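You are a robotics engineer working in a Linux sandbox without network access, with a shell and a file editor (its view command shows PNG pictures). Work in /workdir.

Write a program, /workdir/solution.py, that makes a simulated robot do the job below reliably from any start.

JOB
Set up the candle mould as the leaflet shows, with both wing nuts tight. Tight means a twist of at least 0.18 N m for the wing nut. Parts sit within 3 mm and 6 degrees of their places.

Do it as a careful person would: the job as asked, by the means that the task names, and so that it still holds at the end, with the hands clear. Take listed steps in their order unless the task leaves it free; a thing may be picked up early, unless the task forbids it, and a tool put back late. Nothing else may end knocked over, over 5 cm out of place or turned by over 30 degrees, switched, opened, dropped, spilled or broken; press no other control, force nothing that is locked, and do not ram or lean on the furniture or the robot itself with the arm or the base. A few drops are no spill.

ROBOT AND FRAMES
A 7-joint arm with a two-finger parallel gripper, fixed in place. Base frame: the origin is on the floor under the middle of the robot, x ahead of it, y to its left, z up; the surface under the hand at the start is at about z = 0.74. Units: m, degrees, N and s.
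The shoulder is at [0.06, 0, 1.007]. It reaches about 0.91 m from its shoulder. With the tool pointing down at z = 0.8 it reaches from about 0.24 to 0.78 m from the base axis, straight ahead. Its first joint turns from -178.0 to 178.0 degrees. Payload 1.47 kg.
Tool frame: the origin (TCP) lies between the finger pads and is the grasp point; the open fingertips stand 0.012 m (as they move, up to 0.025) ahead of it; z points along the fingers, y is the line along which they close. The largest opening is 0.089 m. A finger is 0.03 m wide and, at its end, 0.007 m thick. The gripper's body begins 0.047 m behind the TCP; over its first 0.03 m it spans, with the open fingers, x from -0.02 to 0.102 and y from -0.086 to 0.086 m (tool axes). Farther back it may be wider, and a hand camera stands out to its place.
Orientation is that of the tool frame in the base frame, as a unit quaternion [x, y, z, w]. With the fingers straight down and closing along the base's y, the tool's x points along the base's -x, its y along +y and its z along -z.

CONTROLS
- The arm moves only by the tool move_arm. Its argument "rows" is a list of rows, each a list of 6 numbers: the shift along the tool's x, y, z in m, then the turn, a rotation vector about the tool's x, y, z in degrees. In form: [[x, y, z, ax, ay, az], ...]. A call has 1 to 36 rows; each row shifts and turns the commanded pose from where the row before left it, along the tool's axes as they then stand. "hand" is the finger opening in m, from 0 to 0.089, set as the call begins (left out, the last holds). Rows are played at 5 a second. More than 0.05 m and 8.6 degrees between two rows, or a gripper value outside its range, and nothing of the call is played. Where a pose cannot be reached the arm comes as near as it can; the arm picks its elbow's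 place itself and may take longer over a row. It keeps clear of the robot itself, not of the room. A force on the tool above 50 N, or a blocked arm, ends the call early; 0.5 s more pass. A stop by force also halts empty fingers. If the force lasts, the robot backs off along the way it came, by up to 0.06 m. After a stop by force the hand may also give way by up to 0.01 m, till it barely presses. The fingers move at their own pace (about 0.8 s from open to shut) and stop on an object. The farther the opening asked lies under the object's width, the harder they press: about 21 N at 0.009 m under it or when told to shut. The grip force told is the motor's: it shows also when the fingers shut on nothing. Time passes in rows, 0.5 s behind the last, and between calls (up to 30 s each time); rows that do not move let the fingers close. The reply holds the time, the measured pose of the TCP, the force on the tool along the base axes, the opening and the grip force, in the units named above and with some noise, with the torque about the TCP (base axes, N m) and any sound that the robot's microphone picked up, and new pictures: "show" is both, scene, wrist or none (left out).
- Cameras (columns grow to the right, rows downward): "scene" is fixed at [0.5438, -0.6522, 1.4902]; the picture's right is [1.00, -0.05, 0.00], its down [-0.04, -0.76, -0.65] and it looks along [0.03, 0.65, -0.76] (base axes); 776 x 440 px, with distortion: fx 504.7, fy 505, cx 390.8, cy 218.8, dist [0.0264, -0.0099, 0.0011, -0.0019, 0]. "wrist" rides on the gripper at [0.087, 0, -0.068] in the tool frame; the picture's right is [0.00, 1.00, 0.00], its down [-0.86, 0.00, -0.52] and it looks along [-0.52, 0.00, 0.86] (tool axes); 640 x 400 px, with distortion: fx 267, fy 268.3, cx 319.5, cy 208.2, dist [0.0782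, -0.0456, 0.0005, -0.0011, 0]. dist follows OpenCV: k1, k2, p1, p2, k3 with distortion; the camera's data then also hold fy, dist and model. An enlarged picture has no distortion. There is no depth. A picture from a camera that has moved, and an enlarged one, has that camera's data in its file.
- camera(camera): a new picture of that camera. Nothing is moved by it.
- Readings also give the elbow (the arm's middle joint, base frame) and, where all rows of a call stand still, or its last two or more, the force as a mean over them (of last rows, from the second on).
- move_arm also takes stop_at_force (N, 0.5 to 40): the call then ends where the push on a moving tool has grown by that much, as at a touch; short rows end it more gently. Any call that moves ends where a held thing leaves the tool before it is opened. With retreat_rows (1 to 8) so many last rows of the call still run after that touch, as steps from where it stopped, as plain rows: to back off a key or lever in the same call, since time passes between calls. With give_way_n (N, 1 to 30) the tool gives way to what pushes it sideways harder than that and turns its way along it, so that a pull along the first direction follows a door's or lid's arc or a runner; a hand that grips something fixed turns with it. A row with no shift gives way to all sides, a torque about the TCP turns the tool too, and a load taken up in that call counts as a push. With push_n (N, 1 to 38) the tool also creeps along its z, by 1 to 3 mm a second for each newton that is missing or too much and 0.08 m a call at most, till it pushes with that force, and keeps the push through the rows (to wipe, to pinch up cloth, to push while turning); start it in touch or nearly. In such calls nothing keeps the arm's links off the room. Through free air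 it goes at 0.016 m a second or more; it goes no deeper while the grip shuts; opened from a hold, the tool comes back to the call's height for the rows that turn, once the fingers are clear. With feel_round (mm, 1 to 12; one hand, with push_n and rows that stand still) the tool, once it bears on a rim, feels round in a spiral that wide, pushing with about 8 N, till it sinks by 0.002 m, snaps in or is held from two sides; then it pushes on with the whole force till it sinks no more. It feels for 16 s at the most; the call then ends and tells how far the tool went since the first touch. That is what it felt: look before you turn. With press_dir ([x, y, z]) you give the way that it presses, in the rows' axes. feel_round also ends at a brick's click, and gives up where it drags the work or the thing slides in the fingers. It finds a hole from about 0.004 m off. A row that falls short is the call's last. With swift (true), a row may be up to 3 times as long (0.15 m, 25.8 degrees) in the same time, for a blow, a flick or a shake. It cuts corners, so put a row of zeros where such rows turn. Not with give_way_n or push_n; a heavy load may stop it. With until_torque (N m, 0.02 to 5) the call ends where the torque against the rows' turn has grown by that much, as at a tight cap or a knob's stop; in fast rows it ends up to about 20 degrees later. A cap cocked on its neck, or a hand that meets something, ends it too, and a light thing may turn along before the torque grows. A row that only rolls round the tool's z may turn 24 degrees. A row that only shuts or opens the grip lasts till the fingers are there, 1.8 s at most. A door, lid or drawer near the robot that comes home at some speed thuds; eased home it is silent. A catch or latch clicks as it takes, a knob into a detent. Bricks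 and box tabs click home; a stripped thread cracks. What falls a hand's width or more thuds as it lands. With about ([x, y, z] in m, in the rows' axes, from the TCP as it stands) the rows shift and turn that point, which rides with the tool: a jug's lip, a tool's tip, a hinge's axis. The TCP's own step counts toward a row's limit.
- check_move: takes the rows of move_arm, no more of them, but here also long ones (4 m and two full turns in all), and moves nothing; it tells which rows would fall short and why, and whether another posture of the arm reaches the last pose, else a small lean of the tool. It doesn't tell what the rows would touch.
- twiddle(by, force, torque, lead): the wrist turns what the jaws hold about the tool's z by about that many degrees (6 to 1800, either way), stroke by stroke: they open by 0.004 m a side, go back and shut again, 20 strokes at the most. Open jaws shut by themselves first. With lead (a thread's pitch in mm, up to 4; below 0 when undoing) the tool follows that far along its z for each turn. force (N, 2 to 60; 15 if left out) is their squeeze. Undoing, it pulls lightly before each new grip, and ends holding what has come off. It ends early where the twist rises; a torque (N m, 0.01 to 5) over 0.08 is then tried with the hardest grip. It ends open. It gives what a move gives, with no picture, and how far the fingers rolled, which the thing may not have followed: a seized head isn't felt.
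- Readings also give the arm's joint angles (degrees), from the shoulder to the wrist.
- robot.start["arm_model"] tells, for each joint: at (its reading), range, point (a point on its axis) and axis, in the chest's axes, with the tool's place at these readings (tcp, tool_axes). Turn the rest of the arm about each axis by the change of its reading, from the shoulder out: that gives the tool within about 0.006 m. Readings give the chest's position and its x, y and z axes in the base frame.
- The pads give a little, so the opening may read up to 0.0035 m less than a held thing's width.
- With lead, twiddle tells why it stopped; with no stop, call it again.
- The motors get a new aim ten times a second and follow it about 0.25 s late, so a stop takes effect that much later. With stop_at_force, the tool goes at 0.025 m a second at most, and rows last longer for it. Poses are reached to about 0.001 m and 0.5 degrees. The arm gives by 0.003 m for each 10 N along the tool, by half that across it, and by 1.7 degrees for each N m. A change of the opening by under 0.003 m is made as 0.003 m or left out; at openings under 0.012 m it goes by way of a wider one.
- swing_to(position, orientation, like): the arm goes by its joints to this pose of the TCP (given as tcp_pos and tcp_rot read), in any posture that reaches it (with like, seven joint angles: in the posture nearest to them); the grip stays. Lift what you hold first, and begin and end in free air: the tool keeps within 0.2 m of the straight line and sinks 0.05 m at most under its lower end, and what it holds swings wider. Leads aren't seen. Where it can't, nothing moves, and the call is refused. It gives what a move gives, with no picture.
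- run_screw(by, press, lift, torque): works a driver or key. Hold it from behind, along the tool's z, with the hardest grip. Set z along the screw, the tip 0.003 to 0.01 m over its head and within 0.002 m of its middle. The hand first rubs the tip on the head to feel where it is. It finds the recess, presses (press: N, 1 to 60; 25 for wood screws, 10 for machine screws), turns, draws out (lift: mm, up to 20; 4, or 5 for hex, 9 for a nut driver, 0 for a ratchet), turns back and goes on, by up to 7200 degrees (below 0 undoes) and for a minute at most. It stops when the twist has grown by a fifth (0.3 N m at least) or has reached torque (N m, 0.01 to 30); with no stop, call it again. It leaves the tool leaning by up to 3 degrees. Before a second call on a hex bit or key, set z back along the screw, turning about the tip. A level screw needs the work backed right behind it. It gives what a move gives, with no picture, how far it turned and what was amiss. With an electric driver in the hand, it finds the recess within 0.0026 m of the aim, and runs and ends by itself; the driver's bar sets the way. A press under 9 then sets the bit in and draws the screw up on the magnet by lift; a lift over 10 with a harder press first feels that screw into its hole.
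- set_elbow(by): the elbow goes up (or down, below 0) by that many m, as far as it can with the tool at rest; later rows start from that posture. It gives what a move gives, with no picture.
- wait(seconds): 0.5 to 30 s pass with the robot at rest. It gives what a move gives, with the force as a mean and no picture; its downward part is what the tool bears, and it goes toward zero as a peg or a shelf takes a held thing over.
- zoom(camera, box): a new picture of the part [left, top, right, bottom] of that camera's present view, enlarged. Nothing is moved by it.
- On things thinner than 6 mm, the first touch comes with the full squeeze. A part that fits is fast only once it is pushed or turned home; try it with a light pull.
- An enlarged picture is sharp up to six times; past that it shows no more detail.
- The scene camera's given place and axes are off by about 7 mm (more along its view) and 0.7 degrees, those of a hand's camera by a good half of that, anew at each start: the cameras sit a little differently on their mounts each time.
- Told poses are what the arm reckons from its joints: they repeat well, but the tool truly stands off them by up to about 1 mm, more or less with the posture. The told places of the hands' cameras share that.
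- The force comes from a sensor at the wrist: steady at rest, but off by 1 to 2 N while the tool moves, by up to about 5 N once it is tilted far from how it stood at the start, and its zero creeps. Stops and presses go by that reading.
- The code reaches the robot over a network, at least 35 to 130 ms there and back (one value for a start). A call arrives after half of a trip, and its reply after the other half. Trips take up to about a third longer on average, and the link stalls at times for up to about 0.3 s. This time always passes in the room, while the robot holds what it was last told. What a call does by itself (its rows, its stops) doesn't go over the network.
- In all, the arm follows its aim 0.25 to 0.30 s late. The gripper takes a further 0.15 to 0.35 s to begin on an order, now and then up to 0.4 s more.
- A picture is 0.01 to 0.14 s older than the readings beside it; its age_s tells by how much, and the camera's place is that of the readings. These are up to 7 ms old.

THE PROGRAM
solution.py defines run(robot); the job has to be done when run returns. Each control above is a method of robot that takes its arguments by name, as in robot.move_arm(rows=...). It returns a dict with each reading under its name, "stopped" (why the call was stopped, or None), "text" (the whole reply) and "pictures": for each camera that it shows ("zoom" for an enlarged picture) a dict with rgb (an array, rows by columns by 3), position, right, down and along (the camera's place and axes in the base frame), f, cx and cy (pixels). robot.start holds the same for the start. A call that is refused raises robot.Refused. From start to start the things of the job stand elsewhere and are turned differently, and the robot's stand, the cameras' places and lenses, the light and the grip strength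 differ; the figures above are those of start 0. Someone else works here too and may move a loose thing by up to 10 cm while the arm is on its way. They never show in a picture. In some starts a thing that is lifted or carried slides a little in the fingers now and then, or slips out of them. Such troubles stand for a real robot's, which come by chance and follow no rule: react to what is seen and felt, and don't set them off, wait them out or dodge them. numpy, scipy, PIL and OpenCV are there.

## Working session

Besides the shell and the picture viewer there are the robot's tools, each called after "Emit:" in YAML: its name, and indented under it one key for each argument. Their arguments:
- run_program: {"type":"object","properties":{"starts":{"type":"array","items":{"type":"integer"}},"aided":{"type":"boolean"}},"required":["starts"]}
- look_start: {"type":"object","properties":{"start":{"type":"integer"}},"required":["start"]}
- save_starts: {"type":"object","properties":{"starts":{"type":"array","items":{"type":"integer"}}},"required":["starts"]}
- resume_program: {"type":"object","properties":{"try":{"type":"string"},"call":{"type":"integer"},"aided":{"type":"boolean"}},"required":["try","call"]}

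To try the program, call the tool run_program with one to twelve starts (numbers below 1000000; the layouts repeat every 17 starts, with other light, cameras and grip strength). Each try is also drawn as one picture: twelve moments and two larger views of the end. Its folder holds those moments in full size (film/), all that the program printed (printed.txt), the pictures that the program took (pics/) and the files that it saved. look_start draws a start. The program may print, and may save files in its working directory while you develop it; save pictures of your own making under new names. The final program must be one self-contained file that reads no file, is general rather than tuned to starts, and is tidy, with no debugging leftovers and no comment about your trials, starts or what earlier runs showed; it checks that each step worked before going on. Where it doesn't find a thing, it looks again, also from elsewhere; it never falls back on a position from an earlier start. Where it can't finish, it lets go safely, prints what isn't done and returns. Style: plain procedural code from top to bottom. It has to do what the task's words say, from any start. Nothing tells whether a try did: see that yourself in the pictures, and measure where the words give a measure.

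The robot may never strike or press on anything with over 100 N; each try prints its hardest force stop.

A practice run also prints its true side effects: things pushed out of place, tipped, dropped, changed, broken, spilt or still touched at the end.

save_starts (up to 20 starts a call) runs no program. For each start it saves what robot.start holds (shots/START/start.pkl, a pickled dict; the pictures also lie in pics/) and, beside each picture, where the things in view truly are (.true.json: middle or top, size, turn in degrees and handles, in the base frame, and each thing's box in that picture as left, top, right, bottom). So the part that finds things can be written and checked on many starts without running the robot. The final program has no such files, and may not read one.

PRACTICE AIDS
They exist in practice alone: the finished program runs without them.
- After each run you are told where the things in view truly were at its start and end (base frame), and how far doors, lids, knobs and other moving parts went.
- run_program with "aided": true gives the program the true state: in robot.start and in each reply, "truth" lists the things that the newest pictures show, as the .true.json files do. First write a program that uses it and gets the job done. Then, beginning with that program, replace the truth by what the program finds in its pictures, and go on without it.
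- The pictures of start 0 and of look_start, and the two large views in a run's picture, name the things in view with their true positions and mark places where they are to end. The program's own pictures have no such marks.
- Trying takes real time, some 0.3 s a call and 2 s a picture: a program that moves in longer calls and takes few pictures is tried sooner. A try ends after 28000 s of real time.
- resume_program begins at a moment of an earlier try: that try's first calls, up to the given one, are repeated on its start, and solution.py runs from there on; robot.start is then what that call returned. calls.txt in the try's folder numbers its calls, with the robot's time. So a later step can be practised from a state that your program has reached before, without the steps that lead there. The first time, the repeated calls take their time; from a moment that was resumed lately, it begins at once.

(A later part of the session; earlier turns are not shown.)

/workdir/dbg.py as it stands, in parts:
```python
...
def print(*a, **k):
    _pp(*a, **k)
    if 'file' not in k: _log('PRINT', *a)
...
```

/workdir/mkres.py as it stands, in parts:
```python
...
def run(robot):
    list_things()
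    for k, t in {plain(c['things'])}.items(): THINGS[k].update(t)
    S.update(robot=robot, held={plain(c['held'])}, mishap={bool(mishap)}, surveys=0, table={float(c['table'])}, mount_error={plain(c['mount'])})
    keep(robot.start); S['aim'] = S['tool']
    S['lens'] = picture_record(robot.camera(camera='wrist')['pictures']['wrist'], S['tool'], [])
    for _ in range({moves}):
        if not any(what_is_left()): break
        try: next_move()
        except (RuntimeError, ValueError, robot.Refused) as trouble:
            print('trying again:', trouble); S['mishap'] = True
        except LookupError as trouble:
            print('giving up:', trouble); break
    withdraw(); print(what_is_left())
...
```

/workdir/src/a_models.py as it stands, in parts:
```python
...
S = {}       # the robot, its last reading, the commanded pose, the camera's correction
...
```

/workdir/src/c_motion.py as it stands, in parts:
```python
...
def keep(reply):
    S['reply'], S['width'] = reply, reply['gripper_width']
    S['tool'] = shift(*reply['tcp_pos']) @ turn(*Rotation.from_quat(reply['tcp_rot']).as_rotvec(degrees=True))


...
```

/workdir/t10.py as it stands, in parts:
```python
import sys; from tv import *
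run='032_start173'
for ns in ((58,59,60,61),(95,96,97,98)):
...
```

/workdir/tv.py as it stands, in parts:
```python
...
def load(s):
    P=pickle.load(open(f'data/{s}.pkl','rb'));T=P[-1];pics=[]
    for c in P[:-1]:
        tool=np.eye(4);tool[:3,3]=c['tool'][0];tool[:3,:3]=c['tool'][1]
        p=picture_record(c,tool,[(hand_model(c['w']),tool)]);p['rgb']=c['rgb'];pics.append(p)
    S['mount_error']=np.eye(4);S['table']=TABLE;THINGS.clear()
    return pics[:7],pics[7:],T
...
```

```bash
cd /workdir && awk '$1>=100 && $1<=160' runs/034_start173/log.txt | grep -v "travel\|elbow" | cut -c1-230; ls shots/10 shots/10/pics; python3 -c "
import json,glob
for f in glob.glob('shots/10/**/*scene.true.json',recursive=True):
    d=json.load(open(f)); print(str(d)[:1500])"
```

```text
 101  192.1    < measure_load pic33 = True pic33 share 0.77 d[ 0.2 -0.9  0.4] r[-0.4 -0.1  0.2] T[604.6  17.7 774.1] tilt0.2 yaw10.6 held [ 2.6  0.3 28.3] vs plan [0.3 0.3 0. ] [-0.4 -0.1 -0.9]
 101  192.1    refresh base pic33 share 0.89 d[-0.1  0.  -0. ] r[ 0. -0. -0.] T[604.8 -49.8 739.8] tilt0.1 yaw-90.1 NOW [604.8 -49.8 739.8]
 103  194.7    stop 4 stopped in row 6: the force on the tool changed by as much as was asked; the commanded pose now lies on the row's line, as far along as the tool got
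 103  196.6    < sink 0.0112 4 0.0015 = True z787.1 err[ 0.4 -0.2  0. ] F[0.1, 0.0, 0.3] w0.0437 g19.3 J[-25, 32, 25, 108, -5, 44, 82]
 104  196.6    < measure_load pic34 = True pic34 share 0.83 d[ 0.  -0.1  0. ] r[-0.1 -0.   0.1] T[605.1  17.8 758.9] tilt0.2 yaw10.3 held [ 2.7  0.4 28.1] vs plan [ 0.4  0.4 -0.2] [-0.4 -0.  -1.1]
 105  199.0    < set_hand 0.0620 = None z787.1 err[ 0.4 -0.2  0. ] F[-0.1, -0.1, 0.2] w0.0617 g0.0 J[-25, 32, 25, 108, -5, 44, 82]
 107  200.5  refresh base pic35 share 0.93 d[ 0.1  0.1 -0.1] r[-0.  0.  0.] T[604.9 -49.7 739.7] tilt0.1 yaw-90.0 NOW [604.9 -49.7 739.7]
 107  200.5  refresh round seal pic35 share 0.88 d[ 0.2 -0.2  0. ] r[ 0.1 -0.  -0. ] T[605.1  18.1 758.6] tilt0.1 yaw10.0 NOW [605.1  18.1 758.6]
 107  200.5  refresh round seal pic35 share 0.88 d[ 0. -0.  0.] r[-0. -0.  0.] T[605.1  18.  758.7] tilt0.1 yaw10.0 NOW [605.1  18.  758.7]
 107  200.5  < look_over round seal = True [0.0003 0.0040 0.0808]
 107  200.5  > press round seal 22
 109  202.6    stop 4 stopped in row 7: the force on the tool changed by as much as was asked; the commanded pose now lies on the row's line, as far along as the tool got
 109  204.8    < sink 0.0200 4 0.0030 = True z807.2 err[ 0.2 -0.3  0. ] F[0.0, -0.1, 0.1] w0.0 g17.5 J[-17, 28, 21, 109, -13, 45, 92]
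 110  204.8    stop 22 stopped in row 8: the force on the tool changed by as much as was asked; the commanded pose now lies on the row's line, as far along as the tool got
 113  209.7  refresh base pic36 share 0.90 d[ 0.1 -0.2  0.2] r[-0.   0.  -0.1] T[605.  -49.9 739.9] tilt0.1 yaw-90.1 NOW [605.  -49.9 739.9]
 113  209.7  refresh round seal pic36 share 0.90 d[ 0.3  0.2 -3.5] r[ 0.  -0.3  0. ] T[605.6  18.  755.4] tilt0.3 yaw10.0 NOW [605.6  18.  755.4]
 113  209.7  refresh round seal pic36 share 0.90 d[-0.  0. -0.] r[ 0. -0. -0.] T[605.6  18.  755.3] tilt0.3 yaw10.0 NOW [605.6  18.  755.3]
 113  209.7  < look_over round seal = True [0.0005 0.0005 0.3529]
 113  209.7  > pick six-sided pin {'width': 0.005, 'cost': 0.004, 'total': 0.012}final>seat
 116  217.1    refresh block pic37 share 0.93 d[ 0.  -0.2 -0. ] r[ 0.  -0.  -0.1] T[676.9 186.6 740.2] tilt0.0 yaw88.0 NOW [676.9 186.6 740.2]
 117  217.1    refresh six-sided pin pic38 share 0.92 d[ 0.1 -0.  -0.1] r[-0.1  0.   0. ] T[678.8 236.5 744.1] tilt0.1 yaw88.0 NOW [678.8 236.5 744.1]
 117  217.1    refresh six-sided pin pic38 share 0.92 d[-0. -0. -0.] r[-0.  0.  0.] T[678.8 236.5 744.1] tilt0.1 yaw88.0 NOW [678.8 236.5 744.1]
 119  220.5    < sink 0.0300 6 0.0050 [   0.    0. 1000.] = False z833.0 err[-0.2 -0.8 -1.5] F[0.0, 0.0, 0.0] w0.0209 g0.1 J[-3, 53, 40, 69, -34, 68, -20]
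 120  222.2    < set_hand 0.0000 = None z832.9 err[-0.2 -0.8 -1.6] F[0.0, 0.1, 0.1] w0.0048 g20.7 J[-3, 53, 40, 69, -34, 68, -20]
 121  224.2  < pick = True 
 121  224.2  > insert six-sided pin T[ 0.  0. 13.] tilt0.0 yaw180.0
 125  232.3    < measure_load pic39 = True pic39 share 0.81 d[ 0. -0.  0.] r[ 0.  -0.   0.1] T[ 604.9 -118.   811.2] tilt0.5 yaw-30.2 held [ 1.  -0.1 87.7] vs plan [ 1.  -0.1 -2.9] [ 0.2  0.1 -0.3]
 125  232.3    refresh six-sided seal pic39 share 0.67 d[0.4 1.4 0. ] r[-0.  0.  0.] T[ 605.7 -118.5  755.4] tilt0.2 yaw149.9 NOW [ 605.7 -118.4  755.3]
 127  234.7    < measure_load pic40 = True pic40 share 0.87 d[ 0. -0.  0.] r[0. 0. 0.] T[ 605.4 -118.3  792.2] tilt0.4 yaw-29.9 held [ 1.1 -0.2 88.2] vs plan [ 1.1 -0.2 -2.4] [ 0.1  0.1 -0.5]
 127  234.7    refresh six-sided seal pic40 share 0.69 d[-0.2  1.9 -0. ] r[-0. -0.  0.] T[ 605.5 -118.5  755.3] tilt0.2 yaw150.0 NOW [ 605.5 -118.5  755.2]
 129  237.4    stop 4 stopped in row 12: the force on the tool changed by as much as was asked; the commanded pose now lies on the row's line, as far along as the tool got
 129  240.6    < sink 0.0170 4 0.0015 = True z856.9 err[0.6 0.3 0. ] F[0.0, -0.2, 0.2] w0.0048 g20.2 J[-14, 23, 2, 104, -1, 52, 49]
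 130  240.6    < measure_load pic41 = True pic41 share 0.88 d[ 0. -0.  0.] r[0. 0. 0.] T[ 605.7 -118.1  768.5] tilt0.5 yaw-29.9 held [ 1.   0.1 88.4] vs plan [ 1.   0.1 -2.2] [ 0.  -0.1 -0.5]
 131  243.2    < set_hand 0.0208 = None z856.9 err[0.7 0.3 0. ] F[0.1, -0.3, 0.1] w0.0209 g0.0 J[-14, 23, 2, 104, -1, 52, 49]
 133  244.7  refresh six-sided seal pic42 share 0.79 d[ 0.2 -0.1  0. ] r[-0. -0.  0.] T[ 605.7 -118.5  755.2] tilt0.2 yaw150.0 NOW [ 605.7 -118.5  755.2]
 133  244.7  refresh six-sided pin pic42 share 0.91 d[ 0.3  0.1 -0.3] r[ 0.2 -0.2  0.1] T[ 606.1 -118.4  768.4] tilt0.1 yaw-29.9 NOW [ 606.1 -118.4  768.4]
 133  244.7  refresh six-sided pin pic42 share 0.91 d[ 0.  -0.   0.1] r[0.  0.  0.1] T[ 606.1 -118.4  768.5] tilt0.2 yaw-29.9 NOW [ 606.1 -118.4  768.5]
 133  244.7  < look_over six-sided pin = True [0.0003 0.0003 0.3251]
 133  244.7  > pick square pin {'width': 0.005, 'cost': 0.004, 'total': 0.004}final>seat
 135  249.8    refresh block pic43 share 0.92 d[ 0.2  0.3 -0. ] r[ 0. -0. -0.] T[677.1 186.9 740.1] tilt0.1 yaw87.9 NOW [677.1 186.9 740.1]
 136  249.8    refresh square pin pic44 share 0.89 d[ 0.1 -0.1 -0.1] r[-0.1  0.1  0. ] T[677.2 186.8 744.1] tilt0.1 yaw87.9 NOW [677.2 186.8 744.1]
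 136  249.8    refresh square pin pic44 share 0.89 d[-0. -0. -0.] r[ 0. -0.  0.] T[677.2 186.8 744. ] tilt0.1 yaw87.9 NOW [677.2 186.8 744. ]
 138  253.3    < sink 0.0300 6 0.0050 [   0.    0. 1000.] = False z834.7 err[0.2 0.3 0.1] F[0.1, -0.2, 0.0] w0.0209 g0.1 J[0, 44, 23, 78, -18, 60, -31]
 139  254.8    < set_hand 0.0000 = None z834.5 err[ 0.1  0.4 -0.1] F[0.1, -0.4, 0.1] w0.0048 g20.1 J[0, 44, 23, 78, -18, 60, -31]
 140  256.8  < pick = True 
 140  256.8  > insert square pin T[ 0.  0. 13.] tilt0.0 yaw30.0
 142  261.1    < measure_load pic45 = True pic45 share 0.88 d[ 0. -0.  0.] r[ 0.  0. -0.] T[604.1 -50.2 812.1] tilt0.3 yaw29.9 held [-0.5  0.1 90. ] vs plan [-0.5  0.1 -0.6] [ 0.  -0.2  0.2]
 142  261.1    refresh square seal pic45 share 0.45 d[ 0.1 -0.5  0. ] r[-0.  0. -0.] T[605.4 -52.7 755.2] tilt0.2 yaw-0.1 NOW [605.5 -50.  755.2]
 144  263.5    < measure_load pic46 = True pic46 share 0.89 d[0. 0. 0.] r[ 0.   0.  -0.1] T[605.1 -49.1 791.5] tilt0.3 yaw29.8 held [-0.4  0.1 90.3] vs plan [-0.4  0.1 -0.3] [ 0.  -0.2  0.3]
 144  263.5    refresh square seal pic46 share 0.74 d[ 0.2 -0.   0. ] r[0. 0. 0.] T[605.7 -50.  755.2] tilt0.2 yaw-0.0 NOW [605.7 -50.  755.2]
 146  266.3    stop 4 stopped in row 8: the force on the tool changed by as much as was asked; the commanded pose now lies on the row's line, as far along as the tool got
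 146  268.5    < sink 0.0170 4 0.0015 = True z866.4 err[0.6 0.1 0. ] F[-0.1, -0.4, -0.3] w0.0048 g20.1 J[-16, 21, 13, 106, -5, 52, -1]
 147  271.3    < sink 0.0212 20 0.0020 = False z852.9 err[ 2.8 -0.   7.7] F[-1.6, -0.6, 10.5] w0.0048 g19.8 J[-16, 22, 12, 107, -6, 50, -1]
 148  271.3    < measure_load pic47 = True pic47 share 0.65 d[-0.3 -0.  -0.3] r[-0.   0.2  0.1] T[608.6 -49.6 758.6] tilt0.3 yaw29.9 held [-1.  -0.1 94.3] vs plan [-1.  -0.1  3.7] [ 0.1 -0.6  0.2]
 151  275.5    < measure_load pic48 = True pic48 share 0.85 d[ 0.9 -0.1  1.4] r[-0.1 -0.5 -0.3] T[602.4 -49.5 795.8] tilt0.2 yaw29.7 held [-4.4  0.3 91. ] vs plan [-4.4  0.3  0.4] [-0.2 -0.4  0.5]
 151  275.5    refresh square seal pic48 share 0.78 d[ 0. -0.  0.] r[ 0. -0.  0.] T[605.7 -50.  755.3] tilt0.2 yaw0.0 NOW [605.7 -50.  755.3]
 153  278.3    stop 4 stopped in row 9: the force on the tool changed by as much as was asked; the commanded pose now lies on the row's line, as far along as the tool got
 153  280.8    < sink 0.0170 4 0.0015 = True z864.4 err[0.2 0.3 0. ] F[0.0, -0.3, 0.6] w0.0048 g20.3 J[-16, 22, 12, 105, -5, 52, -2]
 154  283.4    < sink 0.0184 20 0.0020 = False z854.6 err[2.9 0.3 8.6] F[0.2, -0.1, 10.3] w0.0048 g19.9 J[-16, 23, 12, 106, -6, 50, -1]
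 155  283.4    < measure_load pic49 = True pic49 share 0.68 d[-0.1  0.   0.2] r[0.  0.1 0. ] T[609.2 -49.8 760.4] tilt0.3 yaw30.5 held [-4.7  0.4 94.1] vs plan [-4.7  0.4  3.5] [ 0.  -0.5  0. ]
 158  287.6    < measure_load pic50 = True pic50 share 0.53 d[ 0.5 -0.1  0.6] r[-0.1 -0.3 -0.1] T[597.4 -49.3 795.2] tilt6.1 yaw29.6 held [-12.7   0.1  91.1] vs plan [-12.7   0.1   0.5] [-0.1 -6.6  0.7]
 158  287.6    refresh square seal pic50 share 0.79 d[-0.  0.  0.] r[ 0. -0.  0.] T[605.7 -50.  755.3] tilt0.2 yaw0.0 NOW [605.7 -50.  755.3]
 160  293.3    < sink 0.0170 4 0.0015 = False z857.9 err[0.1 0.  0.6] F[0.2, -0.3, 0.0] w0.0048 g20.1 J[-17, 19, 12, 113, -5, 41, -2]
shots/10:
pics
start.pkl

shots/10/pics:
000_scene.json
000_scene.png
000_scene.true.json
000_wrist.json
000_wrist.png
000_wrist.true.json
{'time_s': 0.0, 'things': [{'name': 'round seal', 'centre': [0.609, -0.274, 0.752], 'size': [0.045, 0.045, 0.025], 'yaw': -108.0, 'tilt': 0, 'foot_top_z': [0.74, 0.765], 'box': [470, 350, 506, 386]}, {'name': 'round mould tube', 'centre': [0.691, 0.397, 0.78], 'size': [0.045, 0.045, 0.08], 'yaw': 61.0, 'tilt': 0, 'foot_top_z': [0.74, 0.82], 'box': [322, 103, 346, 146]}, {'name': 'wick pin', 'centre': [0.546, 0.373, 0.797], 'size': [0.018, 0.018, 0.106], 'yaw': 114.0, 'tilt': 0, 'foot_top_z': [0.744, 0.85], 'box': [269, 115, 280, 158]}, {'name': 'square seal', 'centre': [0.489, -0.196, 0.752], 'size': [0.046, 0.046, 0.025], 'yaw': -123.0, 'tilt': 0, 'foot_top_z': [0.74, 0.765], 'box': [364, 344, 400, 381]}, {'name': 'square mould tube', 'centre': [0.448, 0.114, 0.78], 'size': [0.046, 0.046, 0.08], 'yaw': -16.0, 'tilt': 0, 'foot_top_z': [0.74, 0.82], 'box': [255, 200, 289, 258]}, {'name': 'wick pin', 'centre': [0.566, 0.327, 0.797], 'size': [0.018, 0.018, 0.106], 'yaw': 114.0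, 'tilt': 0, 'foot_top_z': [0.744, 0.85], 'box': [287, 122, 298, 166]}, {'name': 'six-sided seal', 'centre': [0.717, -0.191, 0.752], 'size': [0.053, 0.046, 0.025], 'yaw': -37.0, 'tilt': 0, 'foot_top_z': [0.74, 0.765], 'box': [494, 285, 531, 317]}, {'name': 'six-sided mould tube', 'centre': [0.873, 0.354, 0.78], 'size': [0.053, 0.046, 0.08], 'yaw': 171.0, 'tilt': 0, 'foot_top_z': [0.74, 0.82], 'box': [404, 93, 427, 135]}, {'name': 'wick pin', 'centre': [0.586, 0.282, 0.797], 'size': [0.018, 0.018, 0.106], 'y
```

```bash
cd /workdir && python3 - <<'EOF'
import pickle,numpy as np
s=open('mkres.py').read()
if 'EXTRA' not in s:
    s=s.replace("    keep(robot.start); S['aim'] = S['tool']\n","    keep(robot.start); S['aim'] = S['tool']\n    {os.environ.get('EXTRA','pass')}\n")
    open('mkres.py','w').write(s)
for r in ('031_start163','032_start173'):
    P=pickle.load(open(f'runs/{r}/pics.pkl','rb'))
    for p in P:
        if p['held'] and (('nut' in p['held']['name'] and '163' in r) or ('pin' in p['held']['name'] and '173' in r)):
            print(r,p['n'],p['call'],p['held']['name'],p['held']['tries'],[n for n,t in p['things'].items() if t['onto'] and not t['done']][:5], (p['held']['pose'][:3,3]*1e3).round(1))
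EOF
```

```text
031_start163 79 254 first nut 1 ['first nut', 'second nut'] [-5.1 -0.  23.6]
031_start163 80 256 first nut 1 ['first nut', 'second nut'] [-4.5  0.2 22.9]
031_start163 81 259 first nut 1 ['first nut', 'second nut'] [-4.5  0.3 22.6]
031_start163 84 272 second nut 1 ['second nut'] [17.7 -0.  15.4]
031_start163 92 299 second nut 1 ['second nut'] [-4.8 -0.  17.5]
031_start163 93 301 second nut 1 ['second nut'] [-5.1  0.4 17.9]
031_start163 94 306 second nut 1 ['second nut'] [-5.4  0.1 17.9]
031_start163 95 309 second nut 1 ['second nut'] [-5.   0.4 17.8]
032_start173 46 140 six-sided pin 1 ['round pin', 'round tube', 'square pin', 'square tube', 'six-sided pin'] [ 0.8  0.2 89.6]
032_start173 47 142 six-sided pin 1 ['round pin', 'round tube', 'square pin', 'square tube', 'six-sided pin'] [ 0.7 -0.1 89.5]
032_start173 48 145 six-sided pin 1 ['round pin', 'round tube', 'square pin', 'square tube', 'six-sided pin'] [ 0.8  0.1 89.3]
032_start173 52 157 square pin 1 ['round pin', 'round tube', 'square pin', 'square tube', 'six-sided tube'] [-0.2  0.1 89.7]
032_start173 53 159 square pin 1 ['round pin', 'round tube', 'square pin', 'square tube', 'six-sided tube'] [-0.1  0.3 89.9]
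032_start173 54 162 square pin 1 ['round pin', 'round tube', 'square pin', 'square tube', 'six-sided tube'] [ 0.2  0.3 90.2]
```

```bash
cd /workdir && EXTRA="S['held']=None; S['table']=0.7416; S['mount_error']=shift(*LENS+np.array([2.7,-1.8,-4.4])/1e3)@turn(-0.06,-0.34,0.71)@shift(*-LENS); put('base', shift(.6063,.0502,.7425)@turn(z=-89.9)); THINGS['second nut'].update(pose=None,last=shift(.587,-.118,.9))" python3 mkres.py 031_start163 92 6 1 && grep -c "0.7416" solution.py && python3 -c "import ast;ast.parse(open('solution.py').read())" && echo OK
```

```text
call 299 second nut
1
OK
```

Emit:
resume_program:
  try: "034_start180"
  call: 568
  aided: true

```text
start 180: the program ran to its end; ended at 1484 s after 58 calls; force stops 0; side effects: none; picture: runs/041_start180/film.png
truly, at the start (base frame, m): round seal middle [0.609, -0.274, 0.752], turned -108.0 degrees; round mould tube middle [0.691, 0.397, 0.78], turned 61.0 degrees; wick pin middle [0.546, 0.373, 0.797], turned 114.0 degrees; square seal middle [0.489, -0.196, 0.752], turned -123.0 degrees; square mould tube middle [0.448, 0.114, 0.78], turned -16.0 degrees; wick pin middle [0.566, 0.328, 0.797], turned 114.0 degrees; six-sided seal middle [0.717, -0.191, 0.752], turned -37.0 degrees; six-sided mould tube middle [0.873, 0.355, 0.78], turned 171.0 degrees; wick pin middle [0.586, 0.282, 0.797], turned 114.0 degrees; wick bridge middle [0.736, 0.006, 0.747], turned 78.0 degrees; wing nut middle [0.509, -0.117, 0.748], turned -35.0 degrees; wing nut middle [0.478, 0.047, 0.748], turned 111.0 degrees; mould base middle [0.605, 0.05, 0.81], turned -90.0 degrees; pin block middle [0.566, 0.328, 0.748], turned -66.0 degrees
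truly, at the end (base frame, m): round seal middle [0.605, 0.119, 0.767], turned -164.0 degrees; round mould tube middle [0.605, 0.118, 0.811], turned 114.0 degrees; wick pin middle [0.605, -0.018, 0.821], turned 90.0 degrees; square seal middle [0.605, 0.05, 0.767], turned 0.0 degrees; square mould tube middle [0.605, 0.05, 0.811], turned 180.0 degrees; wick pin middle [0.606, 0.05, 0.821], turned 30.0 degrees; six-sided seal middle [0.605, -0.018, 0.767], turned -30.0 degrees; six-sided mould tube middle [0.448, 0.175, 0.763], turned 159.0 degrees; wick pin middle [0.605, 0.118, 0.821], turned 159.0 degrees; wick bridge middle [0.605, 0.05, 0.858], turned 90.0 degrees; wing nut middle [0.566, -0.124, 0.747], turned -65.0 degrees; wing nut middle [0.431, -0.27, 0.748], turned 134.0 degrees; mould base middle [0.605, 0.05, 0.81], turned -90.0 degrees; pin block middle [0.566, 0.328, 0.748], turned -66.0 degrees
trying again: the first nut does not sit right
(['first nut', 'second nut'], ['first nut', 'second nut'])
calls 58 pics 21 cpu 131 time 1484.2 ['first nut', 'second nut'] [0, 0]
```

```bash
cd /workdir && grep "six-sided tube" runs/034_start180/log.txt | grep -v "refresh\|hints" | cut -c1-260 | tail -12; echo; grep -v "refresh\|elbow" runs/041_start180/log.txt | cut -c1-180 | head -8
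```

```text
 319  644.2    > seek six-sided tube
 333  674.9      < inspect six-sided tube [421.  164.8 781.5] = True pic107 share 0.90 d[-0.1 -0.2 -2.4] r[-0.  -0.1  0.1] T[420.8 164.7 739.1] tilt0.2 yaw-14.1 -> T[420.8 164.7 739.1] tilt0.2 yaw-14.1 TRUE [605. 118. 811.] [605.  50. 811.] [420. 164. 780.]
 341  696.7  > pick six-sided tube {'width': 0.046, 'cost': 0.194, 'total': 1.054}final>seat
 347  707.0  > insert six-sided tube T[ 0.  0. 16.] tilt0.0 yaw180.0
 349  714.4  PRINT trying again: the six-sided tube slipped out of the fingers
 349  714.4  > recover six-sided tube
 349  714.4    > seek six-sided tube
 362  752.0      < inspect six-sided tube [380.   44.4 761.6] = True pic117 share 0.86 d[-0.6  0.4 -1.9] r[ 0.5 -0.9 -0.4] T[401.5  10.2 762.5] tilt90.1 yaw-148.1 -> T[401.5  10.2 762.5] tilt90.1 yaw-148.1 TRUE [605. 118. 811.] [605.  50. 811.] [380.  44. 763.
 370  773.8  > pick six-sided tube {'width': 0.053, 'cost': 7.986, 'total': 9.64}move
 382  798.7  > pick six-sided tube {'width': 0.046, 'cost': 0.0, 'total': 0.745}final>seat
 388  809.2  > insert six-sided tube T[ 0.  0. 16.] tilt0.0 yaw180.0
 400  835.3  < look_over six-sided tube = True [0.0008 -0.0028 1.6955]

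   1 1282.5  > recover second nut
   2 1285.6    < travel T[ 500.    0. 1050.] tilt180.0 yaw0.0 = None z1049.6 err[-0.3  0.3 -0.3] F[0.4, -0.5, 0.6] w0.0 g21.3 J[17, -8, -15, 112, -2, 75, 2]
   2 1285.6    > seek second nut
   3 1287.8      < travel T[ 565.2 -113.1  975. ] tilt170.0 yaw-12.6 = None z974.7 err[-0.8 -0.1 -0.2] F[0.5, -0.6, 0.9] w0.0 g22.3 J[9, 1, -22, 116, 0, 51, 0]
   5 1292.4      < travel T[ 532.9 -247.9  923.5] tilt135.0 yaw67.4 = None z923.1 err[-0.2  0.2 -0.4] F[0.6, -1.0, 0.7] w0.0 g21.9 J[-26, 27, -22, 95, 50, 86, -131]
   7 1299.0      < travel T[492.2 -14.1 923.5] tilt135.0 yaw-47.6 = None z923.3 err[ 0.2 -0.4 -0.2] F[0.6, -0.7, 0.7] w0.0 g21.9 J[-6, -14, 16, 148, -64, 36, 109]
   9 1304.7      < travel T[ 456.7 -200.6  910.6] tilt130.0 yaw32.4 = None z910.3 err[-0.7 -0.2 -0.3] F[0.5, -1.2, 0.8] w0.0 g22.0 J[43, -57, -87, 145, -17, 27, -66]
  10 1304.7      < hints [pic1 pic2 pic3 pic4] second nut arr = [[ 566.9 -125.1  748.2] [483.2  19.1 764.6] [495.   20.  741.6] [559.  -98.  741.6]] 
```

View /workdir/runs/034_start180/film.png

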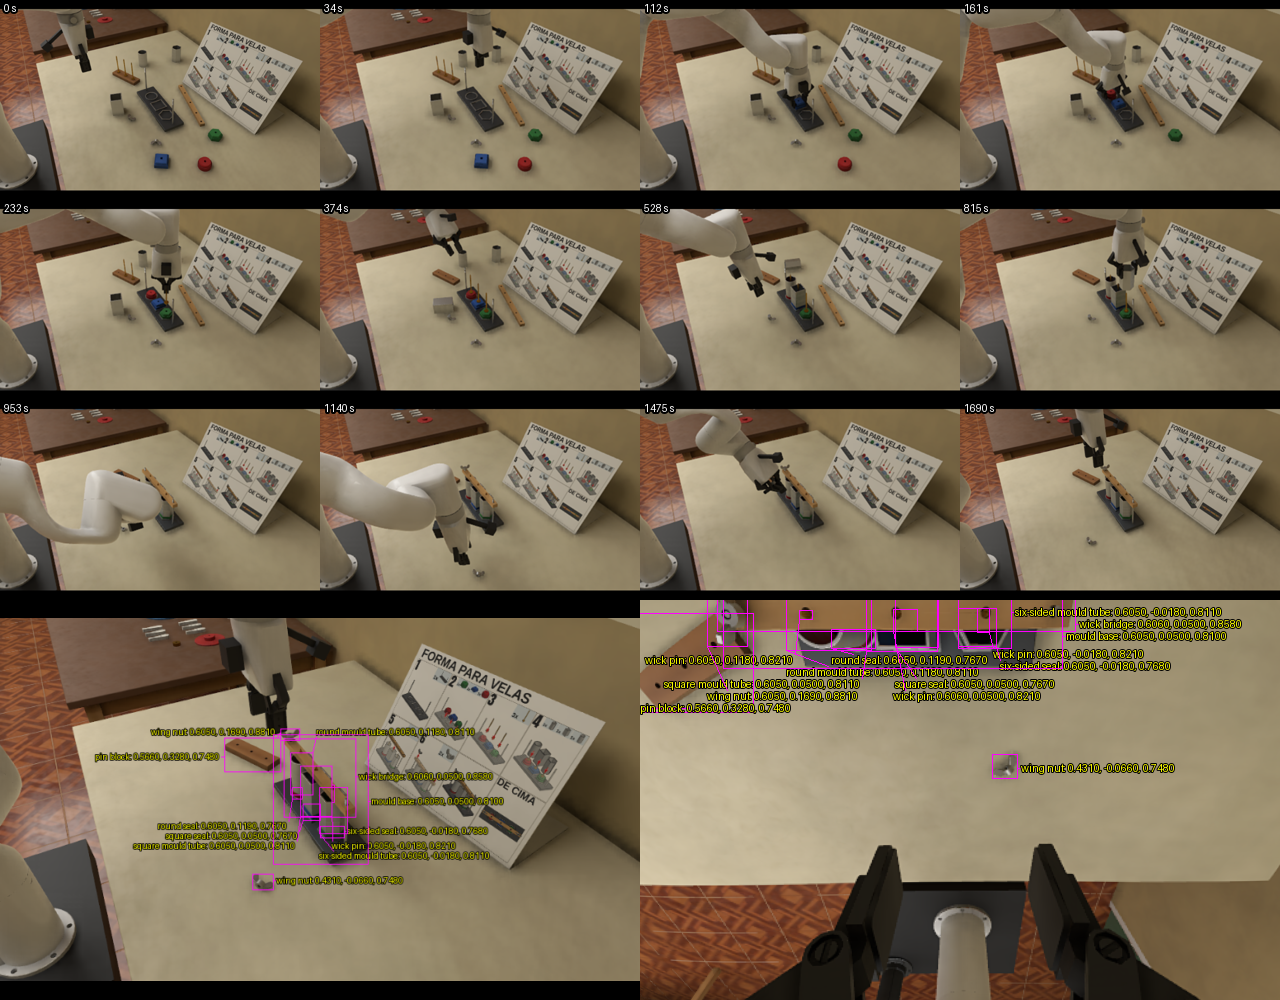

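```bash
cd /workdir && python3 mkres.py 032_start173 52 2 0 && python3 -c "import ast;ast.parse(open('solution.py').read())" && grep "insert square pin\|pick square pin" -A1 runs/032_start173/log.txt | cut -c1-170; grep "insert square pin\|pick square pin" -A1 runs/034_start173/log.txt | cut -c1-170 | head -5
```

```text
call 157 square pin
 148  271.0  > pick square pin {'width': 0.005, 'cost': 0.004, 'total': 0.004}final>seat
 149  276.2    < travel T[676.7 186.6 884.8] tilt180.0 yaw58.0 = None z884.2 err[-0.6  0.2 -0.5] F[-0.1, -0.3, 0.1] w0.0209 g0.0 J[14, 38, 3, 75, -2, 65, -40]
--
 155  283.4  > insert square pin T[ 0.  0. 13.] tilt0.0 yaw30.0
 156  287.7    < travel T[605.8 -49.8 901.9] tilt179.8 yaw0.1 = None z901.4 err[-0.7  0.1 -0.4] F[0.2, -0.3, -0.1] w0.0048 g20.1 J[5, 18, -12, 104, 4, 57, -8]
 133  244.7  > pick square pin {'width': 0.005, 'cost': 0.004, 'total': 0.004}final>seat
 134  249.8    < travel T[676.9 186.6 884.8] tilt180.0 yaw58.0 = None z885.3 err[-0.1  0.4  0.5] F[-0.2, -0.2, 0.1] w0.0209 g0.0 J[0, 40, 24, 75, -17, 66, -32]
--
 140  256.8  > insert square pin T[ 0.  0. 13.] tilt0.0 yaw30.0
 141  261.1    < travel T[606.  -50.2 902.6] tilt180.0 yaw0.1 = None z902.1 err[-1.1 -0.2 -0.4] F[-0.1, -0.4, -0.4] w0.0048 g20.3 J[-17, 18, 13, 104, -4, 57, -2]
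```

Emit:
resume_program:
  try: "034_start173"
  call: 140
  aided: true

```text
start 173: the program ran to its end; ended at 312 s after 31 calls; force stops 0; side effects: none; picture: runs/042_start173/film.png
truly, at the start (base frame, m): round seal middle [0.733, -0.488, 0.752], turned 70.0 degrees; round mould tube middle [0.759, 0.243, 0.78], turned 103.0 degrees; wick pin middle [0.678, 0.237, 0.797], turned 88.0 degrees; square seal middle [0.717, -0.268, 0.752], turned 108.0 degrees; square mould tube middle [0.626, 0.312, 0.78], turned -147.0 degrees; wick pin middle [0.677, 0.187, 0.797], turned 88.0 degrees; six-sided seal middle [0.586, -0.301, 0.752], turned -52.0 degrees; six-sided mould tube middle [0.382, 0.113, 0.78], turned 99.0 degrees; wick pin middle [0.675, 0.137, 0.797], turned 88.0 degrees; wick bridge middle [0.529, 0.017, 0.747], turned -89.0 degrees; wing nut middle [0.776, -0.065, 0.748], turned -71.0 degrees; wing nut middle [0.521, -0.388, 0.748], turned 79.0 degrees; pin block middle [0.677, 0.187, 0.748], turned -92.0 degrees; mould base middle [0.605, -0.05, 0.81], turned -90.0 degrees
truly, at the end (base frame, m): round seal middle [0.605, 0.018, 0.767], turned 80.0 degrees; round mould tube middle [0.759, 0.243, 0.78], turned 103.0 degrees; wick pin middle [0.606, -0.118, 0.821], turned -30.0 degrees; square seal middle [0.605, -0.05, 0.767], turned 90.0 degrees; square mould tube middle [0.626, 0.312, 0.78], turned -147.0 degrees; wick pin middle [0.605, -0.05, 0.821], turned 30.0 degrees; six-sided seal middle [0.605, -0.118, 0.767], turned 90.0 degrees; six-sided mould tube middle [0.382, 0.113, 0.78], turned 99.0 degrees; wick pin middle [0.606, 0.018, 0.821], turned 9.0 degrees; wick bridge middle [0.529,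 0.017, 0.747], turned -89.0 degrees; wing nut middle [0.776, -0.065, 0.748], turned -71.0 degrees; wing nut middle [0.521, -0.388, 0.748], turned 79.0 degrees; mould base middle [0.605, -0.05, 0.81], turned -90.0 degrees; pin block middle [0.677, 0.187, 0.748], turned -92.0 degrees
(['round tube', 'square tube', 'six-sided tube', 'bridge', 'first nut', 'second nut'], ['first nut', 'second nut'])
calls 31 pics 11 cpu 14 time 311.7 ['round tube', 'square tube', 'six-sided tube', 'bridge', 'first nut', 'second nut'] [0, 0]
```

```bash
cd /workdir && grep -v "travel\|elbow" runs/042_start173/log.txt | cut -c1-190 | head -22; cat src/b_vision.py
```

```text
   1  256.8  > insert square pin T[ 0.  0. 13.] tilt0.0 yaw30.0
   3  261.4    < measure_load pic1 = True pic1 share 0.86 d[-0.  0. -0.] r[0. 0. 0.] T[604.  -49.9 810.9] tilt0.5 yaw30.0 held [-0.8  0.  90.4] vs plan [-0.8  0.  -0.2] [ 0.  -0.4  0.1]
   3  261.4    refresh square seal pic1 share 0.47 d[ 0.2 -0.9  0. ] r[-0.  0.  0.] T[605.5 -52.8 755.2] tilt0.2 yaw-0.1 NOW [605.5 -50.1 755.2]
   5  265.0    < measure_load pic2 = True pic2 share 0.88 d[-0. -0. -0.] r[ 0.  -0.   0.1] T[605.3 -50.6 792.4] tilt0.2 yaw29.8 held [-0.9  0.3 89.9] vs plan [-0.9  0.3 -0.7] [ 0.1 -0.5 -0.2
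   5  265.0    refresh square seal pic2 share 0.74 d[ 0.1 -0.   0.1] r[0. 0. 0.] T[605.6 -50.1 755.3] tilt0.2 yaw-0.0 NOW [605.6 -50.1 755.3]
   7  268.9    stop 4 stopped in row 12: the force on the tool changed by as much as was asked; the commanded pose now lies on the row's line, as far along as the tool got
   7  271.9    < sink 0.0170 4 0.0015 = True z858.5 err[-0.3  0.2  0. ] F[0.1, -0.3, 0.2] w0.0048 g20.4 J[-16, 22, 13, 107, -6, 50, 0]
   8  271.9    < measure_load pic3 False = True pic3 share 0.88 d[ 0.  -0.   0.1] r[0.  0.1 0.1] T[605.5 -50.  768.2] tilt0.2 yaw30.1 held [-0.8  0.3 90.3] vs plan [-0.8  0.3 -0.3] [ 0.1 -0.
   9  274.9    < set_hand 0.0208 = None z858.5 err[-0.2  0.2  0. ] F[0.1, -0.3, 0.0] w0.0209 g0.1 J[-16, 22, 13, 107, -6, 50, 0]
  11  276.4  refresh square seal pic4 share 0.90 d[0.  0.1 0.2] r[0. 0. 0.] T[605.6 -50.1 755.4] tilt0.2 yaw-0.0 NOW [605.6 -50.1 755.4]
  11  276.4  refresh square pin pic4 share 0.90 d[0.  0.2 0.3] r[-0.   0.2 -0.2] T[605.7 -49.9 769. ] tilt0.3 yaw29.8 NOW [605.7 -49.9 769. ]
  11  276.4  refresh square pin pic4 share 0.90 d[0.1 0.  0.2] r[ 0.   0.1 -0.2] T[605.8 -49.9 769.2] tilt0.4 yaw29.6 NOW [605.8 -49.9 769.2]
  11  276.4  < look_over square pin = True [0.0002 0.0007 0.2457]
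  11  276.4  > pick round pin {'width': 0.005, 'cost': 0.0, 'total': 0.03}final>seat
  13  279.9    refresh block pic5 share 0.89 d[ 0.1 -0.3 -0.1] r[-0.  -0.1 -0.2] T[676.9 186.4 740. ] tilt0.1 yaw88.0 NOW [676.9 186.4 740. ]
  14  279.9    refresh round pin pic6 share 0.94 d[0.1 0.1 0. ] r[ 0.   0.1 -0. ] T[675.3 136.5 744.1] tilt0.0 yaw88.0 NOW [675.3 136.5 744.1]
  14  279.9    refresh round pin pic6 share 0.94 d[0.  0.  0.1] r[-0.  0. -0.] T[675.3 136.6 744.2] tilt0.0 yaw88.0 NOW [675.3 136.6 744.2]
  16  283.5    < sink 0.0300 6 0.0050 [   0.    0. 1000.] = False z834.6 err[ 0.3  0.1 -0.2] F[0.1, -0.3, 0.2] w0.0209 g0.0 J[0, 40, 16, 83, -12, 58, 6]
  17  285.1    < set_hand 0.0000 = None z834.7 err[ 0.4 -0.  -0.1] F[0.0, -0.3, 0.1] w0.0048 g20.0 J[0, 40, 16, 83, -12, 58, 6]
  18  287.2  < pick = True 
  18  287.2  > insert round pin T[ 0.  0. 13.] tilt0.0 yaw150.0
  20  291.8    < measure_load pic7 = True pic7 share 0.87 d[ 0.  0. -0.] r[ 0.  -0.1  0.2] T[604.7  18.7 812.3] tilt0.4 yaw10.5 held [-0.5  0.1 90.4] vs plan [-0.5  0.1 -0.2] [ 0.2 -0.2 -0.4


# ---------------------------------------------------------------- fitting models to pictures

def picture_record(view, tool, riders):
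    """A picture made ready for edge work; riders are the meshes and poses of the hand and its load."""
    told = np.eye(4)
    told[:3] = np.array([view['right'], view['down'], view['along'], view['position']]).T
    image = cv2.GaussianBlur(np.log(view['rgb'].astype(np.float32) + 25), (0, 0), 0.9)
    grain = np.median(norm(image[:, 2:] - image[:, :-2], axis=2)) / 2
    return dict(image=image, floor=max(0.005, 2 * grain), tool=tool, mount=inv(tool) @ told,
                riders=riders, f=view['f'], centre=np.array([view['cx'], view['cy']]))


def camera_pose(pic):
    return pic['tool'] @ S['mount_error'] @ pic['mount']


def project(pic, P):
    Q = apply(inv(camera_pose(pic)), P)
    return Q[..., :2] / np.maximum(Q[..., 2:], 0.01) * pic['f'] + pic['centre']


def hidden(m, eye, P):
    """Which of the points P the mesh hides from the eye, all in the mesh's frame."""
    height = ((eye - m['V'][m['F'][:, 0]]) * m['N']).sum(1)
    corners, rays = m['V'][m['F'][height > 0]] - eye, P - eye
    behind = rays @ m['N'][height > 0].T + height[height > 0] < -1.5e-4
    for i in range(4):
        behind &= rays @ np.cross(corners[:, i], corners[:, (i + 1) % 4]).T <= 1e-14
    return behind.any(1)


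def outline(m, eye, gap):
    """Points on the edges of a mesh that the eye sees, gap radians apart, and the edges' directions."""
    V, E = m['V'], m['E']
    front = ((eye - V[m['F'][:, 0]]) * m['N']).sum(1) > 0
    a, b = front[E[:, 2]], front[E[:, 3]]
    E = E[(a != b) | (a & b & m['sharp'])]
    start, step = V[E[:, 0]], V[E[:, 1]] - V[E[:, 0]]
    ends = np.cumsum(norm(unit(start - eye) - unit(start + step - eye), axis=1))
    at = np.arange(gap / 2, ends[-1], gap)
    i = np.searchsorted(ends, at)
    P = start[i] + step[i] * (1 - (ends[i] - at) / np.diff(ends, prepend=0)[i])[:, None]
    seen = ~hidden(m, eye, P)
    return P[seen], unit(step[i][seen])


def visible_edges(pic, model, pose, covers):
    """The thing's edge points that the picture shows: places, pixels and normals in the picture."""
    eye = camera_pose(pic)[:3, 3]
    P, D = outline(model, apply(inv(pose), eye), 4 / pic['f'])
    P, D = apply(pose, P), D @ pose[:3, :3].T
    u = project(pic, P)
    seen = ((u > 5) & (u < np.array(pic['image'].shape[1::-1]) - 6)).all(1)
    for m, T in pic['riders'] + covers:
        to_middle, rays = apply(T, m['middle']) - eye, unit(P - eye)
        near = seen & (norm(np.cross(rays, to_middle), axis=1) < m['radius'])
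        if near.any():
            seen[near] = ~hidden(m, apply(inv(T), eye), apply(inv(T), P[near]))
    return P[seen], u[seen], unit(project(pic, P + 1e-4 * D) - u)[seen, ::-1] * [1, -1]


def nearest_edges(pic, u, normals, reach):
    """Looks along each normal for the picture's edge: its offset in pixels and a weight."""
    k = np.arange(-reach - 2, reach + 3)
    profile = 0
    for aside in (-2, 0, 2):
        xy = (u + aside * normals[:, ::-1] * [1, -1])[:, None] + k[:, None] * normals[:, None]
        profile = profile + cv2.remap(pic['image'], xy.astype(np.float32), None, cv2.INTER_LINEAR,
                                      borderMode=cv2.BORDER_REPLICATE) / 3
    slope = norm(profile[:, 2:] - profile[:, :-2], axis=2) / 2
    mid, k = slope[:, 1:-1], k[2:-2]
    weight = (mid >= slope[:, :-2]) * (mid > slope[:, 2:]) * mid ** 2 / (mid ** 2 + (2 * pic['floor']) ** 2)
    i, j = np.arange(len(u)), np.argmax(weight * mid ** 0.25 * np.exp(-1.4 * (k / reach) ** 2), axis=1)
    left, top, right = slope[i, j], slope[i, j + 1], slope[i, j + 2]
    between = np.clip(0.5 * (left - right) / np.minimum(left - 2 * top + right, -1e-9), -0.5, 0.5)
    return k[j] + between, weight[i, j]


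def twist(step, frame):
    """The motion that shifts by step[:3] mm and turns by step[3:] degrees in the frame."""
    return frame @ shift(*step[:3] / 1000) @ turn(*step[3:]) @ inv(frame)


def covering(*but):
    return [(MODELS[t['kind']], t['pose']) for name, t in THINGS.items()
            if name not in but and t['pose'] is not None]


def fit(pics, kind, pose, play, span, covers, frame=None, mount_play=None):
    """Moves the pose, by about play (mm and degrees, in the frame or about the thing's middle), till the model's
    edges lie on the pictures' edges, which may be span metres away. With mount_play the camera's mount is fitted too.
    Returns the pose and the share of its visible edges that the pictures bear out."""
    sigma, moved = np.array([*play, *(mount_play or [1e-4] * 6)], float), np.zeros(12)
    for part in (1, 1, 0.6, 0.4, 0.25, 0.15, 0.1, 0.05):
        J, offsets, weights, scales = [], [], [], []
        axes = shift(*apply(pose, MODELS[kind]['middle'])) if frame is None else frame
        for pic in pics:
            P, u, normals = visible_edges(pic, MODELS[kind], pose, covers)
            if len(P) < 5:
                continue
            camera = camera_pose(pic)
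            Q = apply(inv(camera), P)
            reach = int(np.clip(span * part * pic['f'] / np.median(Q[:, 2]), 2, 40))
            offset, weight = nearest_edges(pic, u, normals, reach)
            g = np.column_stack([normals, -(normals * Q[:, :2]).sum(1) / Q[:, 2]]) * pic['f'] / Q[:, 2:]
            g = g @ camera[:3, :3].T
            A, B = axes[:3, :3], pic['tool'][:3, :3]
            J.append(np.hstack([g @ A / 1000, np.radians(np.cross(P - axes[:3, 3], g) @ A),
                                -g @ B / 1000, -np.radians(np.cross(P - camera[:3, 3], g) @ B)]))
            offsets.append(offset)
            weights.append(weight)
            scales.append(np.full(len(P), max(0.7, reach / 4)))
        if not J:
            return pose, 0.0
        J, offsets, weights, scales = map(np.concatenate, (J, offsets, weights, scales))
        step = np.zeros(12)
        for width in (3, 2, 1.5, 1, 1):
            w = 0.1 * weights / scales ** 2 / (1 + ((offsets - J @ step) / scales / width) ** 2)
            step = np.linalg.solve(J.T @ (J * w[:, None]) + np.diag(sigma ** -2),
                                   J.T @ (w * offsets) - moved / sigma ** 2)
        moved += step
        pose = twist(step[:6], axes) @ pose
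        if mount_play:
            S['mount_error'] = twist(step[6:], shift(*LENS)) @ S['mount_error']
    return pose, support(pics, kind, pose, covers)[0]


def support(pics, kind, pose, covers):
    """The share of the thing's visible edge points at which the pictures have a like edge, and their number."""
    agree = []
    for pic in pics:
        P, u, normals = visible_edges(pic, MODELS[kind], pose, covers)
        if len(P) >= 5:
            slack = max(1.0, 0.0005 * pic['f'] / norm(P.mean(0) - camera_pose(pic)[:3, 3]))
            offset, weight = nearest_edges(pic, u, normals, int(slack) + 1)
            at = (u + offset[:, None] * normals)[None].astype(np.float32)
            c, s = cv2.remap(edge_field(pic), at, None, cv2.INTER_LINEAR)[0].T
            along = (c * (normals[:, 0] ** 2 - normals[:, 1] ** 2) + s * 2 * normals.prod(1)) / (np.hypot(c, s) + 1e-9)
            agree.append(weight * (abs(offset) < slack + 0.3) * np.clip(2 * along - 0.7, 0, 1))
    agree = np.concatenate(agree or [[]])
    return agree.sum() / (len(agree) + 10), len(agree)


# ---------------------------------------------------------------- searching for things

def edge_field(pic):
    """The picture's colour gradient with its angle doubled, so that opposite gradients agree."""
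    if 'field' not in pic:
        gx, gy = (cv2.Sobel(pic['image'], cv2.CV_32F, *d) / 8 for d in ((1, 0), (0, 1)))
        pic['field'] = np.dstack([(gx * gx - gy * gy).sum(2), 2 * (gx * gy).sum(2)])
    return pic['field']


def unexplained(pic, covers):
    """The picture without the edges of the known things."""
    known = np.zeros(pic['image'].shape[:2], np.uint8)
    for m, T in covers:
        P, u, _ = visible_edges(pic, m, T, covers)
        for distance, pixel in zip(norm(P - camera_pose(pic)[:3, 3], axis=1), u.round().astype(int).tolist()):
            cv2.circle(known, pixel, int(2.8 + 0.0007 * pic['f'] / distance), 1, -1)
    return dict(pic, field=edge_field(pic) * (1 - known[..., None]))


def brass_only(pic):
    """The picture without the edges that have nothing as yellow as brass beside them."""
    colour = np.exp(pic['image']) - 20
    brass = (colour[..., :2].min(2) - colour[..., 2]) / colour.max(2) > 0.31
    return dict(pic, field=edge_field(pic) * cv2.dilate(brass.astype(np.uint8), np.ones((5, 5)))[..., None])


def edge_rays(pic, covers, level):
    """The mask of what the known things leave to be seen of a level, and the rays to the edges in it."""
    field = edge_field(pic)
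    size = np.sqrt(norm(field, axis=2))
    free = np.zeros(size.shape, np.uint8)
    free[3:-3, 3:-3] = 1
    for m, T in pic['riders'] + covers:
        for P in (apply(T, piece) for piece in m['pieces']):
            if P[:, 2].max() > level + 0.003:
                hull = cv2.convexHull(np.clip(project(pic, P), -1e4, 1e4).astype(np.int32))
                cv2.fillConvexPoly(free, hull, 0)
                cv2.polylines(free, [hull], True, 0, 4)
    y, x = np.nonzero(free * (size > pic['floor']))
    angle = np.arctan2(field[y, x, 1], field[y, x, 0]) / 2
    dx, dy = np.round(np.cos(angle)).astype(int), np.round(np.sin(angle)).astype(int)
    ridge = (size[y, x] >= size[y + dy, x + dx]) & (size[y, x] > size[y - dy, x - dx])
    x, y, angle = x[ridge], y[ridge], angle[ridge]
    camera = camera_pose(pic)
    rays = [np.column_stack([(np.column_stack(u) - pic['centre']) / pic['f'], np.ones(len(x))]) @ camera[:3, :3].T
            for u in ((x, y), (x - np.sin(angle), y + np.cos(angle)))]
    weight = size[y, x] ** 2 / (size[y, x] ** 2 + (2.5 * pic['floor']) ** 2)
    ok = rays[0][:, 2] < -0.3
    return dict(pic=pic, free=free, eye=camera[:3, 3], weight=weight[ok], rays=[r[ok] / r[ok, 2:] for r in rays])


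def from_above(pic, image, corner, shape, cell, z):
    """An image of the picture's size, laid onto a grid at the level z."""
    lens = np.array([[pic['f'], 0, pic['centre'][0]], [0, pic['f'], pic['centre'][1]], [0, 0, 1]])
    grid = np.array([[0, cell, corner[0]], [cell, 0, corner[1]], [0, 0, z], [0, 0, 1]])
    return cv2.warpPerspective(image, lens @ inv(camera_pose(pic))[:3] @ grid, shape[::-1],
                               flags=cv2.WARP_INVERSE_MAP | cv2.INTER_LINEAR)


def edge_layer(views, corner, shape, cell, z):
    """The views' edges laid onto the level z: per cell, the mean of their doubled directions."""
    total, seen = np.zeros((*shape, 2), np.float32), np.zeros(shape, np.float32)
    for view in views:
        a, b = (view['eye'][:2] + r[:, :2] * (z - view['eye'][2]) for r in view['rays'])
        i, d = np.round((a - corner) / cell).astype(int), (b - a) @ [1, 1j]
        ok = ((i >= 0) & (i < shape)).all(1)
        vote = (view['weight'] * d * d / abs(d) / cell)[ok]
        layer = np.dstack([np.bincount(i[ok] @ [shape[1], 1], v, shape[0] * shape[1]).reshape(shape)
                           for v in (vote.real, vote.imag)]).astype(np.float32)
        layer = cv2.GaussianBlur(layer, (0, 0), 1.0) * 3.5
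        free = from_above(view['pic'], view['free'], corner, shape, cell, z)
        total += layer * (free / np.maximum(1, norm(layer, axis=2)))[..., None]
        seen += free
    return np.moveaxis(total / (seen + 0.7)[..., None], 2, 0).copy()


def top_views(m, rests, cell):
    """The model's edges as seen from above, for each rest and yaw: the pose, edge points and directions in twelfths."""
    for rest in rests:
        P, D = outline(m, apply(inv(rest), np.array([0.0007, 0.0011, 10])), max(0.002, m['radius'] / 14) / 10)
        P, D = apply(rest, P), D @ rest[:3, :3].T
        P, heading = P[P[:, 2] < 0.1], np.degrees(np.arctan2(D[:, 1], D[:, 0]))[P[:, 2] < 0.1]
        period = m['period'] if abs(rest[2, 2]) > 0.999 else 360
        step = min(15, np.degrees(2 * cell / norm(P[:, :2], axis=1).max()))
        for yaw in np.linspace(0, period, int(np.ceil(period / step)), endpoint=False):
            yield turn(z=yaw) @ rest, apply(turn(z=yaw), P), np.round((heading + yaw) / 15).astype(int) % 12


def likely_poses(pics, kind, rests, low, high, cell, covers, count):
    """Slides the model's top views through the box from low to high; returns a spread of the best poses."""
    m, step = MODELS[kind], np.array([cell, cell, 2 * cell])
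    templates = [(pose, np.round(P / step).astype(int), D) for pose, P, D in top_views(m, rests, cell)]
    cells = np.vstack([t[1] for t in templates])
    first, size = cells.min(0), np.maximum(1, np.ceil((np.array(high) - low) / step)).astype(int)
    corner, shape = low + first * step, tuple(int(n) for n in size + np.ptp(cells, axis=0))
    views, doubled = [edge_rays(pic, covers, low[2]) for pic in pics], np.radians(30 * np.arange(12))
    match = np.zeros((12, shape[2], *shape[:2]), np.int16)
    for k in np.unique(np.unique(cells[:, 2] - first[2])[:, None] + np.arange(size[2])):
        layer = edge_layer(views, corner[:2], shape[:2], cell, corner[2] + k * step[2])
        match[:, k] = 64 * np.tensordot(np.float32([np.cos(doubled), np.sin(doubled)]).T, layer, 1)
    poses, scores, apart = [], [], max(2, int(0.01 / cell))
    for pose, cells, directions in templates:
        score = np.zeros(size[[2, 0, 1]], np.int16)
        for (i, j, k), d in zip((cells - first).tolist(), directions.tolist()):
            score += match[d, k:k + size[2], i:i + size[0], j:j + size[1]]
        score[apply(pose, m['V'])[:, 2].min() + low[2] + step[2] * np.arange(1, size[2] + 1) < S['table'] - 0.002] = 0
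        for _ in range(3):
            k, i, j = np.unravel_index(np.argmax(score), score.shape)
            poses.append(placed(pose, pose[:3, 3] + low + step * (i, j, k)))
            scores.append(max(1, score[k, i, j]) / len(cells))
            score[:, max(0, i - apart):i + apart + 1, max(0, j - apart):j + apart + 1] = 0
    marks = apply(np.array(poses), np.vstack([m['middle'], m['V'].min(0), m['V'].max(0)]))
    found, scores = [], np.array(scores)
    for _ in range(count):
        best = np.argmax(scores)
        found.append(poses[best])
        distance = norm(marks - marks[best], axis=2)
        scores *= np.where(distance[:, 0] < 0.012, 0.8, 1) * (distance.max(1) > 3 * cell)
    return found


def blobs(pics, low, high, covers, count):
    """Places on the table where edges of all directions crowd together, as on a small unknown thing."""
    cell = 0.002
    shape = tuple(int(n) for n in (np.array(high) - low)[:2] / cell)
    total, seen = np.zeros(shape, np.float32), np.zeros(shape, np.float32)
    for pic in pics:
        free, image = (from_above(pic, a, low, shape, cell, S['table'] + 0.008)
                       for a in (edge_rays(pic, covers, S['table'])['free'], pic['image']))
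        gx, gy = (cv2.Sobel(image, cv2.CV_32F, *d) / 8 for d in ((1, 0), (0, 1)))
        z = ((gx + 1j * gy) ** 2).sum(2)
        z *= cv2.erode(free, np.ones((3, 3))) / (abs(z) + 0.03 ** 2)
        size, c, s, share = (cv2.GaussianBlur(a.astype(np.float32), (0, 0), 4) for a in (abs(z), z.real, z.imag, free))
        total += size - np.hypot(c, s)
        seen += share
    score = total / (seen + 0.7)
    score -= 1.5 * cv2.GaussianBlur(score, (0, 0), 20)
    places = []
    for _ in range(count):
        i, j = np.unravel_index(np.argmax(score), shape)
        places.append(np.array([low[0] + i * cell, low[1] + j * cell, S['table']]))
        score[max(0, i - 14):i + 15, max(0, j - 14):j + 15] = -1
    return places
```

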